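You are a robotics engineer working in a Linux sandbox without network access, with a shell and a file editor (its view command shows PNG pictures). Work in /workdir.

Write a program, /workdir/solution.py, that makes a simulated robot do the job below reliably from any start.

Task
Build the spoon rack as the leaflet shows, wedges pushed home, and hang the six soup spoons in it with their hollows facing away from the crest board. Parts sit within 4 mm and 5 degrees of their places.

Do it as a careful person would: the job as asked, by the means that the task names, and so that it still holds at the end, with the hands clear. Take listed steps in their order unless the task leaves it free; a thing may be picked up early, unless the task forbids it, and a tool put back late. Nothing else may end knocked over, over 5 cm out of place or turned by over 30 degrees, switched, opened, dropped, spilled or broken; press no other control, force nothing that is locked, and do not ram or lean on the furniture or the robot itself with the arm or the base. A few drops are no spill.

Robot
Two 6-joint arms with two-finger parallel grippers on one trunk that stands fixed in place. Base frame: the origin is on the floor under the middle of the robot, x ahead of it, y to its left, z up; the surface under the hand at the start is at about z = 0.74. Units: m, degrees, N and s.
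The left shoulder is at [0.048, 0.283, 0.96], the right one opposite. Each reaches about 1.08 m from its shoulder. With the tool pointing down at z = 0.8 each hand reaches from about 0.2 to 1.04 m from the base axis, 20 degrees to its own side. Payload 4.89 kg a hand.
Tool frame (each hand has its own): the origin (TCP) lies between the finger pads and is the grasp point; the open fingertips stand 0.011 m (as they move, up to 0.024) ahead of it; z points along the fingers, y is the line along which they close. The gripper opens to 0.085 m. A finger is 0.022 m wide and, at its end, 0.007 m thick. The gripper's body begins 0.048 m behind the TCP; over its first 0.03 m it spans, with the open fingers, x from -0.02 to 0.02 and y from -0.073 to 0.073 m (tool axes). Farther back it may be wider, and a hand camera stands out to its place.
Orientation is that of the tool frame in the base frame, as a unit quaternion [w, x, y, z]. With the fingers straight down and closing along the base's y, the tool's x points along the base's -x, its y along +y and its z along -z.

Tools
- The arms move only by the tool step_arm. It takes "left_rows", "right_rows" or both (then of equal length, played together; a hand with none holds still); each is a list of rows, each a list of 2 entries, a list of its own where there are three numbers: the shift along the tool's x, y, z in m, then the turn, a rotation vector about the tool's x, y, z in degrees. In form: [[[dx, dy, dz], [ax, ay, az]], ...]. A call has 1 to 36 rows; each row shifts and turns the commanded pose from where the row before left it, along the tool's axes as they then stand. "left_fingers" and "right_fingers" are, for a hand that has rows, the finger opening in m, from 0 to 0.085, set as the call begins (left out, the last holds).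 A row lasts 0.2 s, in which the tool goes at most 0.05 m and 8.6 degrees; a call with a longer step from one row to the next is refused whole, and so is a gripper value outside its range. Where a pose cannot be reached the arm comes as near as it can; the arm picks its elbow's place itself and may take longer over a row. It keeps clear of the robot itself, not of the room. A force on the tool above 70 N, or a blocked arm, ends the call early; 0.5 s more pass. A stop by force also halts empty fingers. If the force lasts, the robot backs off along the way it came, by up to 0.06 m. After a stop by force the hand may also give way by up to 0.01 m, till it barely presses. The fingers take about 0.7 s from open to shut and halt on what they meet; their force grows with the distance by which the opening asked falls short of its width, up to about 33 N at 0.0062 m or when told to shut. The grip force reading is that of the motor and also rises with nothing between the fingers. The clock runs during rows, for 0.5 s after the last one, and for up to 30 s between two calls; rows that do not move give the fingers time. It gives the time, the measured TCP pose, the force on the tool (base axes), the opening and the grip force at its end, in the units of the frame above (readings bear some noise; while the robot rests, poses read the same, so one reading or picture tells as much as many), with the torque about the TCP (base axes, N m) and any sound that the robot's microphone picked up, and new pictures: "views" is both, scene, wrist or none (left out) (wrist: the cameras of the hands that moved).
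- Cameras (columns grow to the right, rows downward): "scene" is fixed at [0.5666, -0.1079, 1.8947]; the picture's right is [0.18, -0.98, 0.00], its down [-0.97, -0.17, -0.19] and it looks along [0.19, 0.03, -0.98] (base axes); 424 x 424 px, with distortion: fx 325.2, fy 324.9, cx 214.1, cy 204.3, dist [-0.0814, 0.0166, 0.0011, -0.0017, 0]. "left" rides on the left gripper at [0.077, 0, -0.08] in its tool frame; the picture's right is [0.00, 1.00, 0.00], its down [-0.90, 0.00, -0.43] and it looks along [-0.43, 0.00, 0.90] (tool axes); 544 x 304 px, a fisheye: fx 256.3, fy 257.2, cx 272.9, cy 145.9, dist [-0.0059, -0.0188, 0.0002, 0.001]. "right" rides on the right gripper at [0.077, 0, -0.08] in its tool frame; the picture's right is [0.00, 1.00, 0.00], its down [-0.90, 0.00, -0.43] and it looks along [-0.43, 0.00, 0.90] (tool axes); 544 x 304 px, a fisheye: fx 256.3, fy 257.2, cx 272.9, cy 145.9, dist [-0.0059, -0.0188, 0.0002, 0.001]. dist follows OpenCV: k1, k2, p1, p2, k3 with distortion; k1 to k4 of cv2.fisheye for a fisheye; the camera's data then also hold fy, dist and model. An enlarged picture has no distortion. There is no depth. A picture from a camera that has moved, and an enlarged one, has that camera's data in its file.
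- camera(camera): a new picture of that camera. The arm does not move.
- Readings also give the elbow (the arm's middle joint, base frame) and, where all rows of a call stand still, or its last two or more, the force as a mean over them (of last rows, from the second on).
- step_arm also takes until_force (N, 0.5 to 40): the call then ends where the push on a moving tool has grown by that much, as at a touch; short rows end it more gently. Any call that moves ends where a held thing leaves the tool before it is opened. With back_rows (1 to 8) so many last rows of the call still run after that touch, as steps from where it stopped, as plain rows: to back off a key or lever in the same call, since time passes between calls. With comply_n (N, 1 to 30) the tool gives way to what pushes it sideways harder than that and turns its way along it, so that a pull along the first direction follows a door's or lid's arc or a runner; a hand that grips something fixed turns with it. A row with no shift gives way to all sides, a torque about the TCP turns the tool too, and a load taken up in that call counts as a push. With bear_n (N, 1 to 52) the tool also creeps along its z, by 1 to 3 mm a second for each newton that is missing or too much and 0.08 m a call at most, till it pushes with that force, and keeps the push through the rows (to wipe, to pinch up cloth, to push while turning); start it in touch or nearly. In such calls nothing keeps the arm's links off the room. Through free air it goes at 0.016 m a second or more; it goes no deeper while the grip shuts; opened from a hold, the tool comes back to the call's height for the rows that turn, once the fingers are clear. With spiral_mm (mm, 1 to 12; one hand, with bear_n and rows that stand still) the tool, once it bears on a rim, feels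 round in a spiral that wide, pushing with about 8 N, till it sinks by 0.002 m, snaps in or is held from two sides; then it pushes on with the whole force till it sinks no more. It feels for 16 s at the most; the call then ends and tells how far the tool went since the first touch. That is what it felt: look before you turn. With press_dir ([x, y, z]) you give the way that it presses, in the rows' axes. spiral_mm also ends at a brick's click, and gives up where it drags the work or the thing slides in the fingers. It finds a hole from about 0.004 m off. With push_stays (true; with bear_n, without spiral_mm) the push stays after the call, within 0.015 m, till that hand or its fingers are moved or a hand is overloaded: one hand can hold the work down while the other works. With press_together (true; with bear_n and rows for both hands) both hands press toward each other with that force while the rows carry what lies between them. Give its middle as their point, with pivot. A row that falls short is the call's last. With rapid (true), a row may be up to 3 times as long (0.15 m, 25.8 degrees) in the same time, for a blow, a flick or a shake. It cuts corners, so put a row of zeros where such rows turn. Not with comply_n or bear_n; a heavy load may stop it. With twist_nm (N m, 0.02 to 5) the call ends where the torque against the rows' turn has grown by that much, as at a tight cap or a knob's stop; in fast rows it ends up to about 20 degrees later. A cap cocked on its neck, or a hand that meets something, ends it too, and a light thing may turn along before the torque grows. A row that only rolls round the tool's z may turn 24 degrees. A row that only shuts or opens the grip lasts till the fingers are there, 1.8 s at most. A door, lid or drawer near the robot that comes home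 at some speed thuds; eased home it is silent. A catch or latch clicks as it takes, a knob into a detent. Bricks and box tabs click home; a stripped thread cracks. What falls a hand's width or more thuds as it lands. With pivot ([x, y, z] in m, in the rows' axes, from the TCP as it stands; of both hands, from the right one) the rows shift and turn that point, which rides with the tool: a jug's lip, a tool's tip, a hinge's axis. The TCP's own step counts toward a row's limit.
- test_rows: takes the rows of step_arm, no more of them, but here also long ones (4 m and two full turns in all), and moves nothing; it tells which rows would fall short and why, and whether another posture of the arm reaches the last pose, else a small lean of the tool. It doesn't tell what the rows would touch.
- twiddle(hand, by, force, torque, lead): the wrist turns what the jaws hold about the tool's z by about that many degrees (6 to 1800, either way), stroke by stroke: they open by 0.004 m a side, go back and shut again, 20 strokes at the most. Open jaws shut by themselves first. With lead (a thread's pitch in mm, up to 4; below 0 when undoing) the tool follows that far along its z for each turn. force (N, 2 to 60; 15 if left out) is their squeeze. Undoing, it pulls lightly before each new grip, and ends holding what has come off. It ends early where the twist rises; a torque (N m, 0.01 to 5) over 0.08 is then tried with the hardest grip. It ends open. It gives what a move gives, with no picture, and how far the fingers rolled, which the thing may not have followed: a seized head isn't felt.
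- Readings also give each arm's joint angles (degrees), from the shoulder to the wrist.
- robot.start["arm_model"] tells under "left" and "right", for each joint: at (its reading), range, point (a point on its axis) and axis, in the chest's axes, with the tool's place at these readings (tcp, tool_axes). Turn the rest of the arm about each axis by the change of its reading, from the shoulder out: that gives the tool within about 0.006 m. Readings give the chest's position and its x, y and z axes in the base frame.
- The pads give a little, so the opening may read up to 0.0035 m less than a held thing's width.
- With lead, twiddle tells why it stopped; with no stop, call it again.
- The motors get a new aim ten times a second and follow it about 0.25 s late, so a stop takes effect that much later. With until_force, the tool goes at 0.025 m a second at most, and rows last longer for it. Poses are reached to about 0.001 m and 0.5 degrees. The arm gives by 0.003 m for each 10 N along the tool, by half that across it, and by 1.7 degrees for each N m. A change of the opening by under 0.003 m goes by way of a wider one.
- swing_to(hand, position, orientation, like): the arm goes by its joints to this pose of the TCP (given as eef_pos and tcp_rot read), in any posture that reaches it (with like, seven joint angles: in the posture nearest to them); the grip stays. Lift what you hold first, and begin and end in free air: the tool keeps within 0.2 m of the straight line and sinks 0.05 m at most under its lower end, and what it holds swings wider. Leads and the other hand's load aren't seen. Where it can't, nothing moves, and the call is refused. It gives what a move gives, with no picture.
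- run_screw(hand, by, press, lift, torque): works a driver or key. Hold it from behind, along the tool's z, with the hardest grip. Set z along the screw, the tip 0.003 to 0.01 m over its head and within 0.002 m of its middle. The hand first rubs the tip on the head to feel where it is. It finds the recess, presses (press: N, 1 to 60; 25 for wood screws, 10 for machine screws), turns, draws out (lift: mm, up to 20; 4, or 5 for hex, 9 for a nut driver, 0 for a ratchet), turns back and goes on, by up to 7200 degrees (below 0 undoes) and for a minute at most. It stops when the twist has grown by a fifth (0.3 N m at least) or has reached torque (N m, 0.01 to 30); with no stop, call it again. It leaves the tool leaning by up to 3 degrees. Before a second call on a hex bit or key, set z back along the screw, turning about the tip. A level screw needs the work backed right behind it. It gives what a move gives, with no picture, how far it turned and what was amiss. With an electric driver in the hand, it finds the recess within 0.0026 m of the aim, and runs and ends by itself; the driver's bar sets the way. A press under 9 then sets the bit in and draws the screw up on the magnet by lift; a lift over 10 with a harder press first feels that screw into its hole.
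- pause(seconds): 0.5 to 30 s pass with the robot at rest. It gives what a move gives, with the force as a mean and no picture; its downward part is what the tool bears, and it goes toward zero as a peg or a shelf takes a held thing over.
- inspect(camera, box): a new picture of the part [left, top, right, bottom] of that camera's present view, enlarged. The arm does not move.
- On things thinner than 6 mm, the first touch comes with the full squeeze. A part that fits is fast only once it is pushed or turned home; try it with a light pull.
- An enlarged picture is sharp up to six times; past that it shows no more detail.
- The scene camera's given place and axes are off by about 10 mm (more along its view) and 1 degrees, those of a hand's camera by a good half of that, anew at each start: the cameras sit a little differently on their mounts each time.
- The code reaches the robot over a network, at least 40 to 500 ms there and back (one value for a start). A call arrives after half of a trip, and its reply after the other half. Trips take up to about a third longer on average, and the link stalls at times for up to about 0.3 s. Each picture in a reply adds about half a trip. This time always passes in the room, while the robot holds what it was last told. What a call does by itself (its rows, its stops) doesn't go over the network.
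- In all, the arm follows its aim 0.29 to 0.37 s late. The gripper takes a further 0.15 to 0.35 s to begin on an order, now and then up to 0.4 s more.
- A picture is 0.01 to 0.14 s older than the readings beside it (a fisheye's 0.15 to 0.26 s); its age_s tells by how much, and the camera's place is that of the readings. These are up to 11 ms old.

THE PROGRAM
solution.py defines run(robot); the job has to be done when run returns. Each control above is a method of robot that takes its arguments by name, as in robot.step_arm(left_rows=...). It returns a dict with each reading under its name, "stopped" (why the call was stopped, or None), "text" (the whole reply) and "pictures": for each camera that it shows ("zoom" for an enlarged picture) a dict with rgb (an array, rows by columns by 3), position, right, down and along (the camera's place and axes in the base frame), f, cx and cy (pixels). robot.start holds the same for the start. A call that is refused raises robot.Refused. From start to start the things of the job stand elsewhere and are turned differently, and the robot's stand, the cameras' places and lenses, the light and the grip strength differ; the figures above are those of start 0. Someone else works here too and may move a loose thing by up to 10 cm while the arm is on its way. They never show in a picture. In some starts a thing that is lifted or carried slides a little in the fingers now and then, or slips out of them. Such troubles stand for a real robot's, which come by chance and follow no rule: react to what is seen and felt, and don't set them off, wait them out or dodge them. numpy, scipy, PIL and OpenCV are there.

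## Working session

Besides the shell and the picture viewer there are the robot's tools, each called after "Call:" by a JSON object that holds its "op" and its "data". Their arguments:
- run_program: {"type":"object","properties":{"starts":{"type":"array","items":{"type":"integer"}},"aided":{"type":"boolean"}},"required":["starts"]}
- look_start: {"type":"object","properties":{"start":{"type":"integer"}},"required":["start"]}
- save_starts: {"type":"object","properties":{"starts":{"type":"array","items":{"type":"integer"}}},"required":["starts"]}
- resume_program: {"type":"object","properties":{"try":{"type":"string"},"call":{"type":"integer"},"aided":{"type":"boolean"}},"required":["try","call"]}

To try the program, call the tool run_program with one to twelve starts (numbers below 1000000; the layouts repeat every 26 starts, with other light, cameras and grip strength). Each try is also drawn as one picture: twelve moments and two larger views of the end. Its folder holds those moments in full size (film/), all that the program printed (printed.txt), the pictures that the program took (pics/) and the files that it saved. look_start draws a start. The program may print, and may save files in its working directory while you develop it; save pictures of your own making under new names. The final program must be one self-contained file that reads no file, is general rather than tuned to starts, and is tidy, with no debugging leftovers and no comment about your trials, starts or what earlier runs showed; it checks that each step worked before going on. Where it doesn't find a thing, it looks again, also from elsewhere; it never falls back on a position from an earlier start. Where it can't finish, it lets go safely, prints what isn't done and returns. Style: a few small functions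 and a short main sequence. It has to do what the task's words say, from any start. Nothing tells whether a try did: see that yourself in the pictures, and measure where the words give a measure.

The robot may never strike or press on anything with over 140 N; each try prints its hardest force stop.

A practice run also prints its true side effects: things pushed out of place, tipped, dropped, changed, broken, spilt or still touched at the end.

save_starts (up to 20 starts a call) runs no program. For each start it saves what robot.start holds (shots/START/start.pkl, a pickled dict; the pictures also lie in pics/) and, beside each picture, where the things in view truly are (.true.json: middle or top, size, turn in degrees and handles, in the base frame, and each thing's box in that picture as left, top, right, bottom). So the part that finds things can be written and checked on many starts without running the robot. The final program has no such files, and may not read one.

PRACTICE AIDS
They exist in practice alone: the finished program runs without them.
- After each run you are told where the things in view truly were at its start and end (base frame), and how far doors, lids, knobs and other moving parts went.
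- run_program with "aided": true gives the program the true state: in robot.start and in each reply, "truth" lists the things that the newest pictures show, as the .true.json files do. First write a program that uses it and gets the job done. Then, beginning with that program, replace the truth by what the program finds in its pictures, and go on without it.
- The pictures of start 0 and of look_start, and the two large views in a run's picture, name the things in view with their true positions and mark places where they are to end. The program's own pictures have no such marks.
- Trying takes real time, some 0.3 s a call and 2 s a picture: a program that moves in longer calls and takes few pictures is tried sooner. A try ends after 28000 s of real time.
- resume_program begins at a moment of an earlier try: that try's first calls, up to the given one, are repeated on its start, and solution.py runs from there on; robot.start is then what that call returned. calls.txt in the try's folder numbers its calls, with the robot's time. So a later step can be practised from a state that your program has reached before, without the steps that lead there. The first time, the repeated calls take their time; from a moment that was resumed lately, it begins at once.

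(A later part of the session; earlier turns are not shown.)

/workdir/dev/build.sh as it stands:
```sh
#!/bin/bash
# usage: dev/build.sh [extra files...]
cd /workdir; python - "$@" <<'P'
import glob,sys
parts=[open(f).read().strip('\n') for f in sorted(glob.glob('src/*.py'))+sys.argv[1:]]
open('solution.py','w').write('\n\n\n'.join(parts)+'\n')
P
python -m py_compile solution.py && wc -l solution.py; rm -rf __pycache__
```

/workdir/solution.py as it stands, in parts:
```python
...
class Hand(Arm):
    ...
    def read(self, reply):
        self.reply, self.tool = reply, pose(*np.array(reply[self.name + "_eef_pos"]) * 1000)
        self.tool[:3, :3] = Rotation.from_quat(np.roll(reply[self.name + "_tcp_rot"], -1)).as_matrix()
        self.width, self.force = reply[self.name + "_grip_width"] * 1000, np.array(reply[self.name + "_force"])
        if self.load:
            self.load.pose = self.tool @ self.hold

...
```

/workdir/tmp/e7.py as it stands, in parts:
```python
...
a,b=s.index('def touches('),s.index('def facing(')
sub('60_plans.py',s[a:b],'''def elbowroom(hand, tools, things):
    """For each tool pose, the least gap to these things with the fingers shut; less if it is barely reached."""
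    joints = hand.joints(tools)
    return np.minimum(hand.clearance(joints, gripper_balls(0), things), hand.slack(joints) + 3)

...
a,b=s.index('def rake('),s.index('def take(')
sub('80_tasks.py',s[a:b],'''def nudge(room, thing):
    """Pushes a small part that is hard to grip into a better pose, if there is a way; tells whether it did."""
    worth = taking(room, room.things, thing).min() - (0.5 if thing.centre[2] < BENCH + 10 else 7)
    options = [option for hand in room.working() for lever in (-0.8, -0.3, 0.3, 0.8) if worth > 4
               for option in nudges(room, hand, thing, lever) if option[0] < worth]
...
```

```bash
cd /workdir; for s in 178 179 180 181 183 185; do echo == $s; grep -E "^!!" runs/031_start$s/log.txt | cut -c1-110; grep -E "TRUE rack: sp" runs/031_start$s/log.txt | tail -4 | sed -n '1p;4p' | cut -c1-170; awk '/- verify/{v=($0~/spoon/); if(v)printf "\n%s:",substr($3,1,2); n=0} /^==/{v=0} v&&/fit .* spoon/{if(n%5==0){split($0,a,"tilt "); split(a[2],b,"/"); printf " %s",b[1]}; n++} v&&/open 0.0/{printf " PUSH"}' runs/031_start$s/log.txt | tr '\n' '|'; echo; done
```

```text
== 178
!! TROUBLE the fingers did not get hold of the foot
  TRUE rack: sp[ 55.3  12.4 144. ] y-152 t90 sp[-55.   10.8 144. ] y129 t89 sp[ -0.   14.1 144. ] y88 t88
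  TRUE rack: sp[-54.2 -40.9  98. ] y110 t89 sp[ 55.7 -42.2  98. ] y128 t89 sp[  0.1 -42.4  98. ] y-162 t90
|lo: 90|lo: 89|lo: 88|sh: 84 84 84 PUSH 89|sh: 82 82 82 PUSH 89|sh: 83 83 83 PUSH 90|lo: 90|lo: 89|lo: 88|sh: 89|sh: 89|sh: 90
== 179
  TRUE rack: sp[ 55.5  11.9 144. ] y-124 t91 sp[-54.8  13.2 144. ] y-76 t94 sp[  1.4  12.1 144. ] y-154 t92
  TRUE rack: sp[-55.  -39.9  98. ] y10 t90 sp[  0.1 -40.   98. ] y92 t90 sp[ 55.1 -39.2  98. ] y142 t88
|lo: 91|lo: 94|lo: 92|sh: 73 73 73 PUSH 86 86 86 PUSH 87 87 87 PUSH 88|sh: 83 83 83 PUSH 90|sh: 81 81 81 PUSH 90|lo: 91|lo: 94|lo: 92|sh: 88|sh: 90|sh: 90 90
== 180
!! TROUBLE the wedge is not where it was
!! TROUBLE the wedge slipped out of the right hand
  TRUE rack: sp[ 55.7  10.9 144. ] y107 t89 sp[  0.6  12.  144. ] y-54 t91 sp[-54.5  14.1 144. ] y94 t88
  TRUE rack: sp[-54.6 -40.9  99. ] y-180 t90 sp[ 55.4 -40.1  98. ] y146 t89 sp[  0.4 -41.   98. ] y-167 t90
|lo: 89|lo: 85 85 85 PUSH 88|lo: 91|sh: 82 82 82 PUSH 89 89 89|sh: 82 82 82 PUSH 90|sh: 80 80 80 PUSH 90|lo: 89|lo: 88|lo: 91|sh: 89|sh: 90|sh: 90 90
== 181
!! TROUBLE a side did not go in
!! TROUBLE the short cherry spoon slipped out of the left hand
!! TROUBLE the short cherry spoon is not where it was
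  TRUE rack: sp[-55.2  13.  144. ] y-72 t91 sp[ 54.8  12.  144. ] y103 t89 sp[ -0.2  13.  144. ] y103 t90
  TRUE rack: sp[  0.7 -41.   98. ] y-19 t90 sp[ 55.7 -39.   98. ] y68 t88 sp[-54.3 -39.   98. ] y79 t88
|lo: 89|lo: 91|lo: 90|sh: 79 79 79 PUSH 88|sh: 73 73 73 PUSH 87|lo: 89|lo: 91|lo: 90|sh: 88 88|sh: 87 87|lo: 89 89|lo: 91|lo: 90|sh: 88 88|sh: 87 87|sh: 82 82 82 PUSH 90|lo: 89|lo: 91|lo: 90|sh: 88|sh: 88 88 88|sh: 90
== 183
  TRUE rack: sp[ -0.4  15.3 144. ] y30 t89 sp[ 54.3  13.8 144. ] y-101 t93 sp[-55.   13.1 144. ] y-151 t90
  TRUE rack: sp[-55.4 -39.6  98. ] y44 t88 sp[ 55.  -40.6  99. ] y21 t90 sp[  0.1 -40.5  98. ] y124 t90
|lo: 85 85 85 PUSH 93|lo: 81 81 81 PUSH 90|lo: 89|sh: 78 78 78 PUSH 90|sh: 73 73 73 PUSH 88|sh: 81 81 81 PUSH 90|lo: 93|lo: 90|lo: 89 89|sh: 90 90|sh: 88 88 88|sh: 90
== 185
!! TROUBLE the short cherry spoon slipped out of the right hand
!! TROUBLE the short cherry spoon slipped out of the left hand
!! TROUBLE the short cherry spoon had to be pushed clear
  TRUE rack: sp[ 55.3  12.4 144. ] y132 t89 sp[ -0.3  12.2 144. ] y-22 t91 sp[-54.9  11.8 144. ] y-123 t91
  TRUE rack: sp[-54.2 -40.9  98. ] y-75 t91 sp[  0.4 -40.4  98. ] y159 t89 sp[ 55.1 -39.   99. ] y132 t88
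|lo: 89|lo: 91|lo: 91|lo: 89|lo: 91|lo: 91 91 91|lo: 89 89|lo: 91|lo: 91|sh: 81 81 81 PUSH 88|sh: 84 84 84 PUSH 91|lo: 89|lo: 91|lo: 91|sh: 88 88 88|sh: 91|sh: 85 85 85 PUSH 89|lo: 89|lo: 91|lo: 91|sh: 88|sh: 91|sh: 89
```

```bash
cd /workdir && dev/build.sh && cp solution.py tmp/solution032.py && rm -rf tmp/src032 && cp -r src tmp/src032; awk 'length>120' solution.py; grep -nEi "debug|truth|pickle|open\(|todo|trial|earlier run|start [0-9]" solution.py; grep -n "^ *#" solution.py | cut -c1-135; python - <<'E'
import ast,re,collections
src=open('solution.py').read(); t=ast.parse(src)
loads=collections.Counter([n.id for n in ast.walk(t) if isinstance(n,ast.Name) and isinstance(n.ctx,ast.Load)]+[n.attr for n in ast.walk(t) if isinstance(n,ast.Attribute) and isinstance(n.ctx,ast.Load)])
print('unused defs',[n.name for n in ast.walk(t) if isinstance(n,(ast.FunctionDef,ast.ClassDef)) and not loads[n.name] and not n.name.startswith('__')])
print('unused names',{n.id for n in ast.walk(t) if isinstance(n,ast.Name) and not loads[n.id]},{n.attr for n in ast.walk(t) if isinstance(n,ast.Attribute) and not loads[n.attr]})
print('unused imports',[a.asname or a.name for n in ast.walk(t) if isinstance(n,(ast.Import,ast.ImportFrom)) for a in n.names if not loads[a.asname or a.name]])
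E
```

```text
2059 solution.py
24:# ---------------------------------------------------------------- poses
113:# ---------------------------------------------------------------- the parts
271:# For a part that may come to lie overturned, seen from its usual pose on the bench: the pose it then has, and one in
272:# which to let it go so that it falls into the usual one.
291:# ---------------------------------------------------------------- pictures
295:# Logarithms of red/green, blue/green and brightness, less those of the bench top: the mean and the spread.
551:# ---------------------------------------------------------------- the arms
908:# ---------------------------------------------------------------- where to look from
942:# ---------------------------------------------------------------- how to hold a part and where to put it
1028:# Tool poses at which the lowest corner of the shut fingertips is at the origin.
1031:# Tool poses, in a hanging spoon's frame about its middle, at which the shut fingertips touch the front of its handle.
1034:# Shifts along the fingers' pads and across them, to either side, at which a part feels for its opening.
1309:# ---------------------------------------------------------------- finding things
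1313:# For each shape: its outline's height over the bench, how far a first guess may be off, and the merit that it needs.
1568:# ---------------------------------------------------------------- handling a part
1876:# ---------------------------------------------------------------- checking the work
1939:# ---------------------------------------------------------------- the steps of the job
unused defs []
unused names {'_'} set()
unused imports []
```

Call:
{"op": "run_program", "data": {"starts": [182,184,186,187,188,189,190,191,192,193,194,195]}}

```text
start 182: the program ran to its end; ended at 1529 s after 651 calls; force stops 0; side effects: none; picture: runs/032_start182/film.png
truly, at the start (base frame, m): rack foot middle [0.9, 0.027, 0.751], turned 84.0 degrees; rack side middle [0.892, 0.226, 0.852], turned -95.0 degrees; rack side middle [0.9, 0.305, 0.852], turned -95.0 degrees; rack shelf middle [0.69, 0.043, 0.759], turned -96.0 degrees; wedge middle [0.78, 0.232, 0.746], turned -34.0 degrees; wedge middle [0.687, 0.412, 0.746], turned 174.0 degrees; rack shelf middle [0.755, -0.026, 0.76], turned -92.0 degrees; wedge middle [0.715, 0.268, 0.746], turned 50.0 degrees; wedge middle [0.78, 0.316, 0.746], turned 70.0 degrees; crest board middle [0.906, 0.385, 0.791], turned -5.0 degrees; short cherry soup spoon middle [0.908, -0.23, 0.76], turned 0.0 degrees; short cherry soup spoon middle [0.953, -0.329, 0.76], turned -80.0 degrees; short cherry soup spoon middle [0.922, -0.501, 0.746], turned 159.0 degrees; long ash soup spoon middle [0.739, -0.223, 0.76], turned -3.0 degrees; long ash soup spoon middle [0.735, -0.301, 0.76], turned -3.0 degrees; long ash soup spoon middle [0.731, -0.445, 0.75], turned 64.0 degrees
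truly, at the end (base frame, m): rack foot middle [0.877, 0.05, 0.751], turned 95.0 degrees; rack side middle [0.889, -0.05, 0.847], turned -85.0 degrees; rack side middle [0.87, 0.149, 0.847], turned -85.0 degrees; rack shelf middle [0.892, 0.051, 0.906], turned -85.0 degrees; wedge middle [0.882, 0.149, 0.918], turned 96.0 degrees; wedge middle [0.847, -0.053, 0.868], turned -85.0 degrees; rack shelf middle [0.838, 0.046, 0.856], turned -85.0 degrees; wedge middle [0.829, 0.145, 0.868], turned 96.0 degrees; wedge middle [0.901, -0.048, 0.918], turned -85.0 degrees; crest board middle [0.933, 0.055, 0.956], turned -85.0 degrees; short cherry soup spoon middle [0.843, -0.009, 0.861], turned 31.0 degrees; short cherry soup spoon middle [0.832, 0.101, 0.861], turned -13.0 degrees; short cherry soup spoon middle [0.838, 0.046, 0.861], turned 70.0 degrees; long ash soup spoon middle [0.895, -0.004, 0.906], turned -162.0 degrees; long ash soup spoon middle [0.884, 0.106, 0.906], turned -109.0 degrees; long ash soup spoon middle [0.889, 0.051, 0.906], turned 35.0 degrees
the shelf slipped out of the left hand; looking again
the rack is built and the spoons hang in it

start 184: the program ran to its end; ended at 1594 s after 620 calls; force stops 0; side effects: none; picture: runs/032_start184/film.png
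truly, at the start (base frame, m): rack foot middle [1.012, -0.03, 0.751], turned -178.0 degrees; rack side middle [0.895, 0.104, 0.852], turned -85.0 degrees; rack side middle [0.888, 0.184, 0.852], turned -85.0 degrees; rack shelf middle [0.681, -0.157, 0.76], turned -90.0 degrees; wedge middle [0.884, -0.176, 0.746], turned 32.0 degrees; wedge middle [0.735, 0.167, 0.746], turned 77.0 degrees; rack shelf middle [0.756, -0.157, 0.76], turned -90.0 degrees; wedge middle [0.852, 0.346, 0.746], turned 117.0 degrees; wedge middle [0.722, 0.1, 0.746], turned -18.0 degrees; crest board middle [0.88, 0.263, 0.791], turned 5.0 degrees; short cherry soup spoon middle [0.933, -0.415, 0.76], turned 180.0 degrees; short cherry soup spoon middle [0.918, -0.61, 0.746], turned -17.0 degrees; short cherry soup spoon middle [0.901, -0.51, 0.76], turned -6.0 degrees; long ash soup spoon middle [0.887, -0.206, 0.746], turned -139.0 degrees; long ash soup spoon middle [0.74, -0.436, 0.76], turned 3.0 degrees; long ash soup spoon middle [0.725, -0.574, 0.751], turned 90.0 degrees
truly, at the end (base frame, m): rack foot middle [0.874, -0.07, 0.751], turned -85.0 degrees; rack side middle [0.884, -0.17, 0.847], turned -85.0 degrees; rack side middle [0.867, 0.03, 0.847], turned -85.0 degrees; rack shelf middle [0.887, -0.069, 0.906], turned -85.0 degrees; wedge middle [0.843, -0.172, 0.868], turned -85.0 degrees; wedge middle [0.825, 0.025, 0.869], turned 95.0 degrees; rack shelf middle [0.833, -0.074, 0.856], turned -85.0 degrees; wedge middle [0.879, 0.03, 0.918], turned 95.0 degrees; wedge middle [0.896, -0.168, 0.918], turned -85.0 degrees; crest board middle [0.929, -0.066, 0.956], turned -85.0 degrees; short cherry soup spoon middle [0.829, -0.019, 0.86], turned 64.0 degrees; short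 cherry soup spoon middle [0.833, -0.074, 0.861], turned 44.0 degrees; short cherry soup spoon middle [0.837, -0.129, 0.86], turned -112.0 degrees; long ash soup spoon middle [0.88, -0.014, 0.906], turned -141.0 degrees; long ash soup spoon middle [0.89, -0.124, 0.906], turned 90.0 degrees; long ash soup spoon middle [0.887, -0.069, 0.906], turned 37.0 degrees
the rack is built and the spoons hang in it

start 186: the program ran to its end; ended at 1979 s after 751 calls; force stops 0; side effects: none; picture: runs/032_start186/film.png
truly, at the start (base frame, m): rack foot middle [0.837, -0.022, 0.751], turned -92.0 degrees; rack side middle [0.798, 0.181, 0.852], turned -95.0 degrees; rack side middle [0.805, 0.261, 0.852], turned -95.0 degrees; rack shelf middle [0.625, -0.018, 0.76], turned -89.0 degrees; wedge middle [0.685, 0.162, 0.746], turned -169.0 degrees; wedge middle [0.66, 0.403, 0.746], turned -166.0 degrees; rack shelf middle [0.7, -0.016, 0.76], turned -89.0 degrees; wedge middle [0.661, 0.25, 0.746], turned 20.0 degrees; wedge middle [0.913, 0.452, 0.746], turned 40.0 degrees; crest board middle [0.81, 0.341, 0.791], turned -5.0 degrees; short cherry soup spoon middle [0.89, -0.296, 0.76], turned 0.0 degrees; short cherry soup spoon middle [0.936, -0.5, 0.756], turned -80.0 degrees; short cherry soup spoon middle [0.848, -0.471, 0.76], turned -67.0 degrees; long ash soup spoon middle [0.702, -0.253, 0.76], turned -8.0 degrees; long ash soup spoon middle [0.713, -0.337, 0.76], turned 0.0 degrees; long ash soup spoon middle [0.728, -0.473, 0.75], turned 120.0 degrees
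truly, at the end (base frame, m): rack foot middle [0.837, -0.021, 0.751], turned -93.0 degrees; rack side middle [0.835, -0.121, 0.847], turned -93.0 degrees; rack side middle [0.844, 0.079, 0.847], turned -93.0 degrees; rack shelf middle [0.798, -0.019, 0.856], turned -93.0 degrees; wedge middle [0.793, -0.118, 0.869], turned -93.0 degrees; wedge middle [0.847, -0.121, 0.918], turned -92.0 degrees; rack shelf middle [0.852, -0.021, 0.906], turned -92.0 degrees; wedge middle [0.802, 0.08, 0.868], turned 87.0 degrees; wedge middle [0.856, 0.077, 0.918], turned 88.0 degrees; crest board middle [0.894, -0.024, 0.956], turned -93.0 degrees; short cherry soup spoon middle [0.794, -0.074, 0.86], turned 92.0 degrees; short cherry soup spoon middle [0.8, 0.036, 0.86], turned 80.0 degrees; short cherry soup spoon middle [0.798, -0.019, 0.86], turned -53.0 degrees; long ash soup spoon middle [0.847, -0.077, 0.906], turned 133.0 degrees; long ash soup spoon middle [0.853, 0.033, 0.907], turned -4.0 degrees; long ash soup spoon middle [0.852, -0.022, 0.906], turned 32.0 degrees
the shelf slipped out of the left hand; looking again
the fingers did not get hold of the long ash spoon; looking again
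the short cherry spoon slipped out of the left hand; looking again
the rack is built and the spoons hang in it

start 187: the program ran to its end; ended at 1374 s after 527 calls; force stops 0; side effects: none; picture: runs/032_start187/film.png
truly, at the start (base frame, m): rack foot middle [0.866, -0.053, 0.751], turned 89.0 degrees; rack side middle [0.906, 0.124, 0.852], turned -91.0 degrees; rack side middle [0.907, 0.204, 0.852], turned -91.0 degrees; rack shelf middle [0.649, 0.002, 0.76], turned 99.0 degrees; wedge middle [0.697, 0.313, 0.746], turned -93.0 degrees; wedge middle [0.847, 0.464, 0.746], turned -180.0 degrees; rack shelf middle [0.741, -0.042, 0.76], turned -92.0 degrees; wedge middle [0.754, 0.168, 0.746], turned 46.0 degrees; wedge middle [0.696, 0.395, 0.746], turned 144.0 degrees; crest board middle [0.906, 0.284, 0.791], turned -1.0 degrees; short cherry soup spoon middle [0.858, -0.282, 0.758], turned -120.0 degrees; short cherry soup spoon middle [0.968, -0.407, 0.746], turned 87.0 degrees; short cherry soup spoon middle [0.841, -0.482, 0.758], turned 87.0 degrees; long ash soup spoon middle [0.694, -0.254, 0.76], turned 4.0 degrees; long ash soup spoon middle [0.699, -0.332, 0.76], turned 4.0 degrees; long ash soup spoon middle [0.675, -0.479, 0.75], turned 80.0 degrees
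truly, at the end (base frame, m): rack foot middle [0.866, -0.053, 0.751], turned 89.0 degrees; rack side middle [0.866, -0.153, 0.847], turned -91.0 degrees; rack side middle [0.87, 0.047, 0.847], turned -91.0 degrees; rack shelf middle [0.881, -0.053, 0.906], turned 89.0 degrees; wedge middle [0.824, -0.151, 0.868], turned -91.0 degrees; wedge middle [0.882, 0.046, 0.918], turned 89.0 degrees; rack shelf middle [0.826, -0.052, 0.856], turned -91.0 degrees; wedge middle [0.878, -0.153, 0.918], turned -92.0 degrees; wedge middle [0.828, 0.047, 0.868], turned 88.0 degrees; crest board middle [0.922, -0.055, 0.956], turned -91.0 degrees; short cherry soup spoon middle [0.825, -0.107, 0.86], turned -12.0 degrees; short cherry soup spoon middle [0.825, -0.052, 0.86], turned 55.0 degrees; short cherry soup spoon middle [0.827, 0.003, 0.861], turned -31.0 degrees; long ash soup spoon middle [0.877, -0.108, 0.906], turned -131.0 degrees; long ash soup spoon middle [0.879, 0.002, 0.906], turned 133.0 degrees; long ash soup spoon middle [0.88, -0.053, 0.906], turned 1.0 degrees
the rack is built and the spoons hang in it

start 188: the program ran to its end; ended at 2144 s after 825 calls; force stops 0; side effects: none; picture: runs/032_start188/film.png
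truly, at the start (base frame, m): rack foot middle [0.895, -0.024, 0.751], turned -86.0 degrees; rack side middle [0.889, 0.17, 0.852], turned -105.0 degrees; rack side middle [0.909, 0.248, 0.852], turned -105.0 degrees; rack shelf middle [0.676, -0.043, 0.76], turned -89.0 degrees; wedge middle [0.698, 0.28, 0.746], turned -42.0 degrees; wedge middle [0.781, 0.182, 0.746], turned 88.0 degrees; rack shelf middle [0.751, -0.042, 0.76], turned -89.0 degrees; wedge middle [0.78, 0.446, 0.746], turned -158.0 degrees; wedge middle [0.746, 0.357, 0.746], turned 152.0 degrees; crest board middle [0.927, 0.325, 0.791], turned -15.0 degrees; short cherry soup spoon middle [0.873, -0.318, 0.746], turned -89.0 degrees; short cherry soup spoon middle [0.913, -0.198, 0.746], turned 177.0 degrees; short cherry soup spoon middle [0.963, -0.456, 0.76], turned -4.0 degrees; long ash soup spoon middle [0.72, -0.251, 0.759], turned -21.0 degrees; long ash soup spoon middle [0.673, -0.417, 0.746], turned 95.0 degrees; long ash soup spoon middle [0.808, -0.485, 0.756], turned 70.0 degrees
truly, at the end (base frame, m): rack foot middle [0.874, -0.024, 0.751], turned -86.0 degrees; rack side middle [0.882, -0.124, 0.847], turned -86.0 degrees; rack side middle [0.87, 0.076, 0.847], turned -86.0 degrees; rack shelf middle [0.888, -0.023, 0.906], turned -87.0 degrees; wedge middle [0.894, -0.123, 0.918], turned -86.0 degrees; wedge middle [0.882, 0.076, 0.918], turned 93.0 degrees; rack shelf middle [0.835, -0.027, 0.856], turned -86.0 degrees; wedge middle [0.84, -0.126, 0.868], turned -86.0 degrees; wedge middle [0.828, 0.073, 0.868], turned 94.0 degrees; crest board middle [0.93, -0.02, 0.956], turned -87.0 degrees; short cherry soup spoon middle [0.839, -0.082, 0.86], turned 0.0 degrees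; short cherry soup spoon middle [0.83, 0.028, 0.86], turned 79.0 degrees; short cherry soup spoon middle [0.835, -0.027, 0.86], turned 41.0 degrees; long ash soup spoon middle [0.889, -0.078, 0.906], turned 124.0 degrees; long ash soup spoon middle [0.887, -0.023, 0.906], turned -177.0 degrees; long ash soup spoon middle [0.884, 0.032, 0.906], turned -41.0 degrees
the fingers did not get hold of the wedge; looking again
the wedge is not where it was; looking again
the wedge has turned in the fingers; looking again
the short cherry spoon slipped out of the right hand; looking again
the rack is built and the spoons hang in it

start 189: the program ran to its end; ended at 1598 s after 603 calls; force stops 0; side effects: none; picture: runs/032_start189/film.png
truly, at the start (base frame, m): rack foot middle [0.945, -0.023, 0.751], turned -87.0 degrees; rack side middle [0.887, 0.18, 0.852], turned -90.0 degrees; rack side middle [0.887, 0.26, 0.852], turned -90.0 degrees; rack shelf middle [0.689, -0.052, 0.76], turned -94.0 degrees; wedge middle [0.82, 0.05, 0.746], turned -95.0 degrees; wedge middle [1.066, 0.082, 0.746], turned 54.0 degrees; rack shelf middle [0.764, -0.058, 0.76], turned -94.0 degrees; wedge middle [0.773, 0.228, 0.746], turned -76.0 degrees; wedge middle [0.927, 0.412, 0.746], turned -24.0 degrees; crest board middle [0.885, 0.34, 0.791], turned 0.0 degrees; short cherry soup spoon middle [0.926, -0.242, 0.76], turned 1.0 degrees; short cherry soup spoon middle [0.797, -0.52, 0.746], turned 153.0 degrees; short cherry soup spoon middle [0.937, -0.346, 0.76], turned 9.0 degrees; long ash soup spoon middle [0.742, -0.26, 0.76], turned 0.0 degrees; long ash soup spoon middle [0.743, -0.338, 0.76], turned 0.0 degrees; long ash soup spoon middle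 [0.743, -0.416, 0.76], turned 0.0 degrees
truly, at the end (base frame, m): rack foot middle [0.894, 0.007, 0.751], turned -84.0 degrees; rack side middle [0.907, -0.092, 0.847], turned -84.0 degrees; rack side middle [0.886, 0.107, 0.847], turned -84.0 degrees; rack shelf middle [0.908, 0.009, 0.906], turned -84.0 degrees; wedge middle [0.865, -0.095, 0.869], turned -84.0 degrees; wedge middle [1.066, 0.082, 0.746], turned 54.0 degrees; rack shelf middle [0.855, 0.003, 0.856], turned -84.0 degrees; wedge middle [0.844, 0.101, 0.868], turned 96.0 degrees; wedge middle [0.918, -0.089, 0.918], turned -83.0 degrees; crest board middle [0.885, 0.34, 0.791], turned 0.0 degrees; short cherry soup spoon middle [0.711, 0.175, 0.746], turned -71.0 degrees; short cherry soup spoon middle [0.797, -0.52, 0.746], turned 153.0 degrees; short cherry soup spoon middle [0.937, -0.346, 0.76], turned 9.0 degrees; long ash soup spoon middle [0.742, -0.26, 0.76], turned 0.0 degrees; long ash soup spoon middle [0.743, -0.338, 0.76], turned 0.0 degrees; long ash soup spoon middle [0.743, -0.416, 0.76], turned 0.0 degrees
the wedge is not where it was; looking again
no grip brings the wedge nearer to its place; looking again
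no grip brings the wedge nearer to its place; looking again
no grip brings the wedge nearer to its place; looking again
no grip brings the wedge nearer to its place; looking again
no grip brings the wedge nearer to its place; looking again
no grip brings the wedge nearer to its place; looking again
no grip brings the wedge nearer to its place; looking again
no grip brings the wedge nearer to its place; looking again
giving up: no grip brings the wedge nearer to its place
not in place: a wedge, the crest board, a long spoon, a long spoon, a long spoon, a short spoon, a short spoon, a short spoon

start 190: the program ran to its end; ended at 1540 s after 592 calls; force stops 0; side effects: none; picture: runs/032_start190/film.png
truly, at the start (base frame, m): rack foot middle [0.855, -0.03, 0.751], turned -90.0 degrees; rack side middle [0.874, 0.152, 0.852], turned -81.0 degrees; rack side middle [0.861, 0.231, 0.852], turned -81.0 degrees; rack shelf middle [0.655, -0.047, 0.76], turned -88.0 degrees; wedge middle [0.667, 0.115, 0.746], turned 15.0 degrees; wedge middle [0.776, 0.432, 0.746], turned 6.0 degrees; rack shelf middle [0.722, -0.006, 0.76], turned 96.0 degrees; wedge middle [0.892, 0.435, 0.746], turned 97.0 degrees; wedge middle [0.632, 0.188, 0.746], turned 35.0 degrees; crest board middle [0.847, 0.309, 0.791], turned 9.0 degrees; short cherry soup spoon middle [0.889, -0.225, 0.761], turned -142.0 degrees; short cherry soup spoon middle [0.834, -0.505, 0.746], turned 32.0 degrees; short cherry soup spoon middle [0.882, -0.399, 0.76], turned 0.0 degrees; long ash soup spoon middle [0.684, -0.238, 0.76], turned 1.0 degrees; long ash soup spoon middle [0.685, -0.316, 0.76], turned 1.0 degrees; long ash soup spoon middle [0.662, -0.417, 0.758],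 turned 165.0 degrees
truly, at the end (base frame, m): rack foot middle [0.855, -0.028, 0.751], turned -90.0 degrees; rack side middle [0.857, -0.128, 0.847], turned -90.0 degrees; rack side middle [0.857, 0.072, 0.847], turned -90.0 degrees; rack shelf middle [0.869, -0.028, 0.906], turned -90.0 degrees; wedge middle [0.869, 0.071, 0.918], turned 90.0 degrees; wedge middle [0.869, -0.126, 0.918], turned -90.0 degrees; rack shelf middle [0.816, -0.028, 0.856], turned 90.0 degrees; wedge middle [0.815, 0.071, 0.868], turned 90.0 degrees; wedge middle [0.815, -0.127, 0.868], turned -90.0 degrees; crest board middle [0.911, -0.028, 0.956], turned -90.0 degrees; short cherry soup spoon middle [0.815, -0.083, 0.86], turned 29.0 degrees; short cherry soup spoon middle [0.814, -0.028, 0.86], turned -41.0 degrees; short cherry soup spoon middle [0.816, 0.027, 0.86], turned 21.0 degrees; long ash soup spoon middle [0.867, -0.083, 0.906], turned -47.0 degrees; long ash soup spoon middle [0.868, 0.027, 0.906], turned -169.0 degrees; long ash soup spoon middle [0.869, -0.028, 0.906], turned 4.0 degrees
a wedge was not found; looking again
the rack is built and the spoons hang in it

start 191: the program ran to its end; ended at 1583 s after 626 calls; force stops 0; side effects: none; picture: runs/032_start191/film.png
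truly, at the start (base frame, m): rack foot middle [0.873, -0.081, 0.751], turned -87.0 degrees; rack side middle [0.882, 0.126, 0.852], turned -78.0 degrees; rack side middle [0.866, 0.204, 0.852], turned -78.0 degrees; rack shelf middle [0.63, -0.088, 0.76], turned -90.0 degrees; wedge middle [0.692, 0.441, 0.746], turned -40.0 degrees; wedge middle [0.889, 0.359, 0.746], turned -157.0 degrees; rack shelf middle [0.705, -0.087, 0.76], turned -90.0 degrees; wedge middle [0.681, 0.345, 0.746], turned -43.0 degrees; wedge middle [0.702, 0.081, 0.746], turned -155.0 degrees; crest board middle [0.847, 0.282, 0.791], turned 12.0 degrees; short cherry soup spoon middle [0.831, -0.483, 0.757], turned 154.0 degrees; short cherry soup spoon middle [0.911, -0.326, 0.753], turned 84.0 degrees; short cherry soup spoon middle [0.964, -0.499, 0.746], turned 100.0 degrees; long ash soup spoon middle [0.783, -0.311, 0.76], turned 0.0 degrees; long ash soup spoon middle [0.684, -0.395, 0.76], turned -4.0 degrees; long ash soup spoon middle [0.666, -0.536, 0.755], turned 121.0 degrees
truly, at the end (base frame, m): rack foot middle [0.873, -0.081, 0.751], turned -88.0 degrees; rack side middle [0.879, -0.181, 0.847], turned -88.0 degrees; rack side middle [0.871, 0.019, 0.847], turned -88.0 degrees; rack shelf middle [0.888, -0.08, 0.906], turned -88.0 degrees; wedge middle [0.829, 0.016, 0.868], turned 92.0 degrees; wedge middle [0.891, -0.18, 0.918], turned -88.0 degrees; rack shelf middle [0.833, -0.083, 0.856], turned -88.0 degrees; wedge middle [0.883, 0.018, 0.918], turned 92.0 degrees; wedge middle [0.837, -0.182, 0.868], turned -88.0 degrees; crest board middle [0.929, -0.079, 0.956], turned 92.0 degrees; short cherry soup spoon middle [0.832, -0.028, 0.86], turned -74.0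 degrees; short cherry soup spoon middle [0.836, -0.138, 0.861], turned 42.0 degrees; short cherry soup spoon middle [0.832, -0.083, 0.86], turned 118.0 degrees; long ash soup spoon middle [0.888, -0.136, 0.906], turned 24.0 degrees; long ash soup spoon middle [0.884, -0.026, 0.906], turned 104.0 degrees; long ash soup spoon middle [0.888, -0.081, 0.906], turned 49.0 degrees
not in place: a long spoon

start 192: the program ran to its end; ended at 1402 s after 627 calls; force stops 0; side effects: none; picture: runs/032_start192/film.png
truly, at the start (base frame, m): rack foot middle [0.847, -0.042, 0.751], turned -92.0 degrees; rack side middle [0.893, 0.155, 0.852], turned -86.0 degrees; rack side middle [0.887, 0.235, 0.852], turned -86.0 degrees; rack shelf middle [0.649, 0.012, 0.76], turned -89.0 degrees; wedge middle [0.776, 0.256, 0.746], turned 54.0 degrees; wedge middle [0.888, 0.428, 0.746], turned -130.0 degrees; rack shelf middle [0.722, -0.003, 0.76], turned 93.0 degrees; wedge middle [0.68, 0.211, 0.746], turned -40.0 degrees; wedge middle [0.681, 0.284, 0.746], turned -45.0 degrees; crest board middle [0.879, 0.315, 0.791], turned 4.0 degrees; short cherry soup spoon middle [0.914, -0.227, 0.76], turned 17.0 degrees; short cherry soup spoon middle [0.93, -0.387, 0.76], turned 50.0 degrees; short cherry soup spoon middle [0.932, -0.496, 0.746], turned 180.0 degrees; long ash soup spoon middle [0.709, -0.298, 0.76], turned -5.0 degrees; long ash soup spoon middle [0.686, -0.378, 0.76], turned 179.0 degrees; long ash soup spoon middle [0.703, -0.531, 0.753], turned 133.0 degrees
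truly, at the end (base frame, m): rack foot middle [0.847, -0.042, 0.751], turned -92.0 degrees; rack side middle [0.893, 0.155, 0.852], turned -86.0 degrees; rack side middle [0.887, 0.235, 0.852], turned -86.0 degrees; rack shelf middle [0.649, 0.012, 0.76], turned -89.0 degrees; wedge middle [0.776, 0.256, 0.746], turned 54.0 degrees; wedge middle [0.888, 0.428, 0.746], turned -130.0 degrees; rack shelf middle [0.722, -0.003, 0.76], turned 93.0 degrees; wedge middle [0.68, 0.211, 0.746], turned -40.0 degrees; wedge middle [0.681, 0.284, 0.746], turned -45.0 degrees; crest board middle [0.879, 0.315, 0.791], turned 4.0 degrees; short cherry soup spoon middle [0.914, -0.227, 0.76], turned 17.0 degrees; short cherry soup spoon middle [0.93, -0.387, 0.76], turned 50.0 degrees; short cherry soup spoon middle [0.932, -0.496, 0.746], turned 180.0 degrees; long ash soup spoon middle [0.709, -0.298, 0.76], turned -5.0 degrees; long ash soup spoon middle [0.686, -0.378, 0.76], turned 179.0 degrees; long ash soup spoon middle [0.703, -0.531, 0.753], turned 133.0 degrees
the leaflet's hem was not found; looking again
the leaflet's hem was not found; looking again
the leaflet's hem was not found; looking again
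the leaflet's hem was not found; looking again
the leaflet's hem was not found; looking again
the leaflet's hem was not found; looking again
the leaflet's hem was not found; looking again
the leaflet's hem was not found; looking again
giving up: the leaflet's hem was not found
not in place: a side, a side, the lower shelf, the upper shelf, a wedge, a wedge, a wedge, a wedge, the crest board, a long spoon, a long spoon, a long spoon, a short spoon, a short spoon, a short spoon

start 193: the program ran to its end; ended at 1770 s after 732 calls; force stops 0; side effects: none; picture: runs/032_start193/film.png
truly, at the start (base frame, m): rack foot middle [0.859, -0.027, 0.751], turned -91.0 degrees; rack side middle [0.759, 0.17, 0.852], turned -102.0 degrees; rack side middle [0.776, 0.248, 0.852], turned -102.0 degrees; rack shelf middle [0.657, -0.026, 0.76], turned -91.0 degrees; wedge middle [0.617, 0.295, 0.746], turned 68.0 degrees; wedge middle [0.681, 0.437, 0.746], turned 3.0 degrees; rack shelf middle [0.732, -0.028, 0.76], turned -91.0 degrees; wedge middle [0.648, 0.222, 0.746], turned -78.0 degrees; wedge middle [0.993, 0.228, 0.746], turned 100.0 degrees; crest board middle [0.791, 0.327, 0.791], turned -12.0 degrees; short cherry soup spoon middle [0.904, -0.26, 0.757], turned 57.0 degrees; short cherry soup spoon middle [0.916, -0.357, 0.76], turned 12.0 degrees; short cherry soup spoon middle [0.955, -0.473, 0.751], turned 103.0 degrees; long ash soup spoon middle [0.708, -0.225, 0.76], turned -13.0 degrees; long ash soup spoon middle [0.703, -0.33, 0.76], turned 155.0 degrees; long ash soup spoon middle [0.734, -0.487, 0.746], turned 13.0 degrees
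truly, at the end (base frame, m): rack foot middle [0.858, -0.01, 0.751], turned -91.0 degrees; rack side middle [0.859, -0.11, 0.847], turned -91.0 degrees; rack side middle [0.862, 0.09, 0.847], turned -91.0 degrees; rack shelf middle [0.873, -0.011, 0.906], turned -91.0 degrees; wedge middle [0.874, 0.088, 0.918], turned 90.0 degrees; wedge middle [0.871, -0.11, 0.918], turned -91.0 degrees; rack shelf middle [0.819, -0.01, 0.856], turned -91.0 degrees; wedge middle [0.817, -0.109, 0.868], turned -91.0 degrees; wedge middle [0.82, 0.09, 0.869], turned 89.0 degrees; crest board middle [0.914, -0.011, 0.956], turned -91.0 degrees; short cherry soup spoon middle [0.819, 0.045, 0.86], turned 67.0 degrees; short cherry soup spoon middle [0.817, -0.065, 0.86], turned -29.0 degrees; short cherry soup spoon middle [0.819, -0.01, 0.861], turned 18.0 degrees; long ash soup spoon middle [0.87, -0.066, 0.906], turned 1.0 degrees; long ash soup spoon middle [0.872, 0.044, 0.906], turned 29.0 degrees; long ash soup spoon middle [0.871, -0.011, 0.906], turned -75.0 degrees
the shelf slipped out of the right hand; looking again
the wedge has turned in the fingers; looking again
the rack is built and the spoons hang in it

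start 194: the program ran to its end; ended at 2116 s after 806 calls; force stops 0; side effects: none; picture: runs/032_start194/film.png
truly, at the start (base frame, m): rack foot middle [0.849, 0.008, 0.751], turned -98.0 degrees; rack side middle [0.899, 0.202, 0.852], turned -97.0 degrees; rack side middle [0.909, 0.282, 0.852], turned -97.0 degrees; rack shelf middle [0.63, -0.043, 0.76], turned -90.0 degrees; wedge middle [0.775, 0.188, 0.746], turned -113.0 degrees; wedge middle [0.763, 0.307, 0.746], turned 174.0 degrees; rack shelf middle [0.705, -0.043, 0.76], turned -90.0 degrees; wedge middle [0.681, 0.346, 0.746], turned -121.0 degrees; wedge middle [0.765, 0.454, 0.746], turned 86.0 degrees; crest board middle [0.916, 0.362, 0.791], turned -7.0 degrees; short cherry soup spoon middle [0.878, -0.229, 0.76], turned 10.0 degrees; short cherry soup spoon middle [0.891, -0.306, 0.76], turned 10.0 degrees; short cherry soup spoon middle [0.94, -0.442, 0.755], turned 75.0 degrees; long ash soup spoon middle [0.722, -0.515, 0.746], turned 18.0 degrees; long ash soup spoon middle [0.675, -0.292, 0.759], turned -56.0 degrees; long ash soup spoon middle [0.718, -0.416, 0.76], turned 2.0 degrees
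truly, at the end (base frame, m): rack foot middle [0.836, 0.004, 0.751], turned -82.0 degrees; rack side middle [0.852, -0.095, 0.847], turned -82.0 degrees; rack side middle [0.824, 0.103, 0.847], turned -82.0 degrees; rack shelf middle [0.851, 0.006, 0.906], turned -82.0 degrees; wedge middle [0.864, -0.092, 0.918], turned -82.0 degrees; wedge middle [0.836, 0.104, 0.918], turned 98.0 degrees; rack shelf middle [0.797, -0.002, 0.856], turned -82.0 degrees; wedge middle [0.81, -0.1, 0.868], turned -82.0 degrees; wedge middle [0.783, 0.096, 0.868], turned 98.0 degrees; crest board middle [0.891, 0.012, 0.956], turned -82.0 degrees; short cherry soup spoon middle [0.805, -0.056, 0.86], turned -51.0 degrees; short cherry soup spoon middle [0.789, 0.052, 0.86], turned 80.0 degrees; short cherry soup spoon middle [0.797, -0.002, 0.86], turned 36.0 degrees; long ash soup spoon middle [0.85, 0.005, 0.906], turned 177.0 degrees; long ash soup spoon middle [0.857, -0.049, 0.906], turned 11.0 degrees; long ash soup spoon middle [0.841, 0.06, 0.906], turned 168.0 degrees
the fingers did not get hold of the foot; looking again
the wedge slipped out of the left hand; looking again
the wedge had to be pushed clear; looking again
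the short cherry spoon slipped out of the right hand; looking again
the rack is built and the spoons hang in it

start 195: the program ran to its end; ended at 1638 s after 709 calls; force stops 0; side effects: none; picture: runs/032_start195/film.png
truly, at the start (base frame, m): rack foot middle [0.664, -0.565, 0.751], turned -134.0 degrees; rack side middle [0.799, -0.372, 0.852], turned -132.0 degrees; rack side middle [0.852, -0.312, 0.852], turned -132.0 degrees; rack shelf middle [0.535, -0.381, 0.76], turned 48.0 degrees; wedge middle [0.778, -0.467, 0.746], turned -46.0 degrees; wedge middle [0.947, -0.58, 0.746], turned -21.0 degrees; rack shelf middle [0.54, -0.473, 0.76], turned -136.0 degrees; wedge middle [0.974, -0.184, 0.746], turned 98.0 degrees; wedge middle [0.697, -0.329, 0.746], turned -134.0 degrees; crest board middle [0.904, -0.251, 0.791], turned -42.0 degrees; short cherry soup spoon middle [0.538, -0.749, 0.75], turned 41.0 degrees; short cherry soup spoon middle [0.423, -0.824, 0.76], turned -49.0 degrees; short cherry soup spoon middle [0.328, -0.876, 0.755], turned 39.0 degrees; long ash soup spoon middle [0.407, -0.605, 0.76], turned -43.0 degrees; long ash soup spoon middle [0.354, -0.662, 0.76], turned -43.0 degrees; long ash soup spoon middle [0.272, -0.732, 0.758], turned 156.0 degrees
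truly, at the end (base frame, m): rack foot middle [0.663, -0.566, 0.751], turned -134.0 degrees; rack side middle [0.596, -0.64, 0.847], turned -134.0 degrees; rack side middle [0.734, -0.496, 0.847], turned -134.0 degrees; rack shelf middle [0.674, -0.577, 0.906], turned 46.0 degrees; wedge middle [0.566, -0.61, 0.868], turned -134.0 degrees; wedge middle [0.605, -0.647, 0.918], turned -134.0 degrees; rack shelf middle [0.635, -0.538, 0.856], turned -134.0 degrees; wedge middle [0.742, -0.505, 0.918], turned 46.0 degrees; wedge middle [0.704, -0.467, 0.869], turned 46.0 degrees; crest board middle [0.704, -0.606, 0.956], turned 46.0 degrees; short cherry soup spoon middle [0.672, -0.498, 0.861], turned 62.0 degrees; short cherry soup spoon middle [0.597, -0.578, 0.86], turned 13.0 degrees; short cherry soup spoon middle [0.635, -0.538, 0.861], turned -6.0 degrees; long ash soup spoon middle [0.634, -0.616, 0.907], turned -26.0 degrees; long ash soup spoon middle [0.711, -0.537, 0.906], turned 54.0 degrees; long ash soup spoon middle [0.673, -0.575, 0.906], turned -142.0 degrees
the wedge slipped out of the right hand; looking again
the rack is built and the spoons hang in it
```

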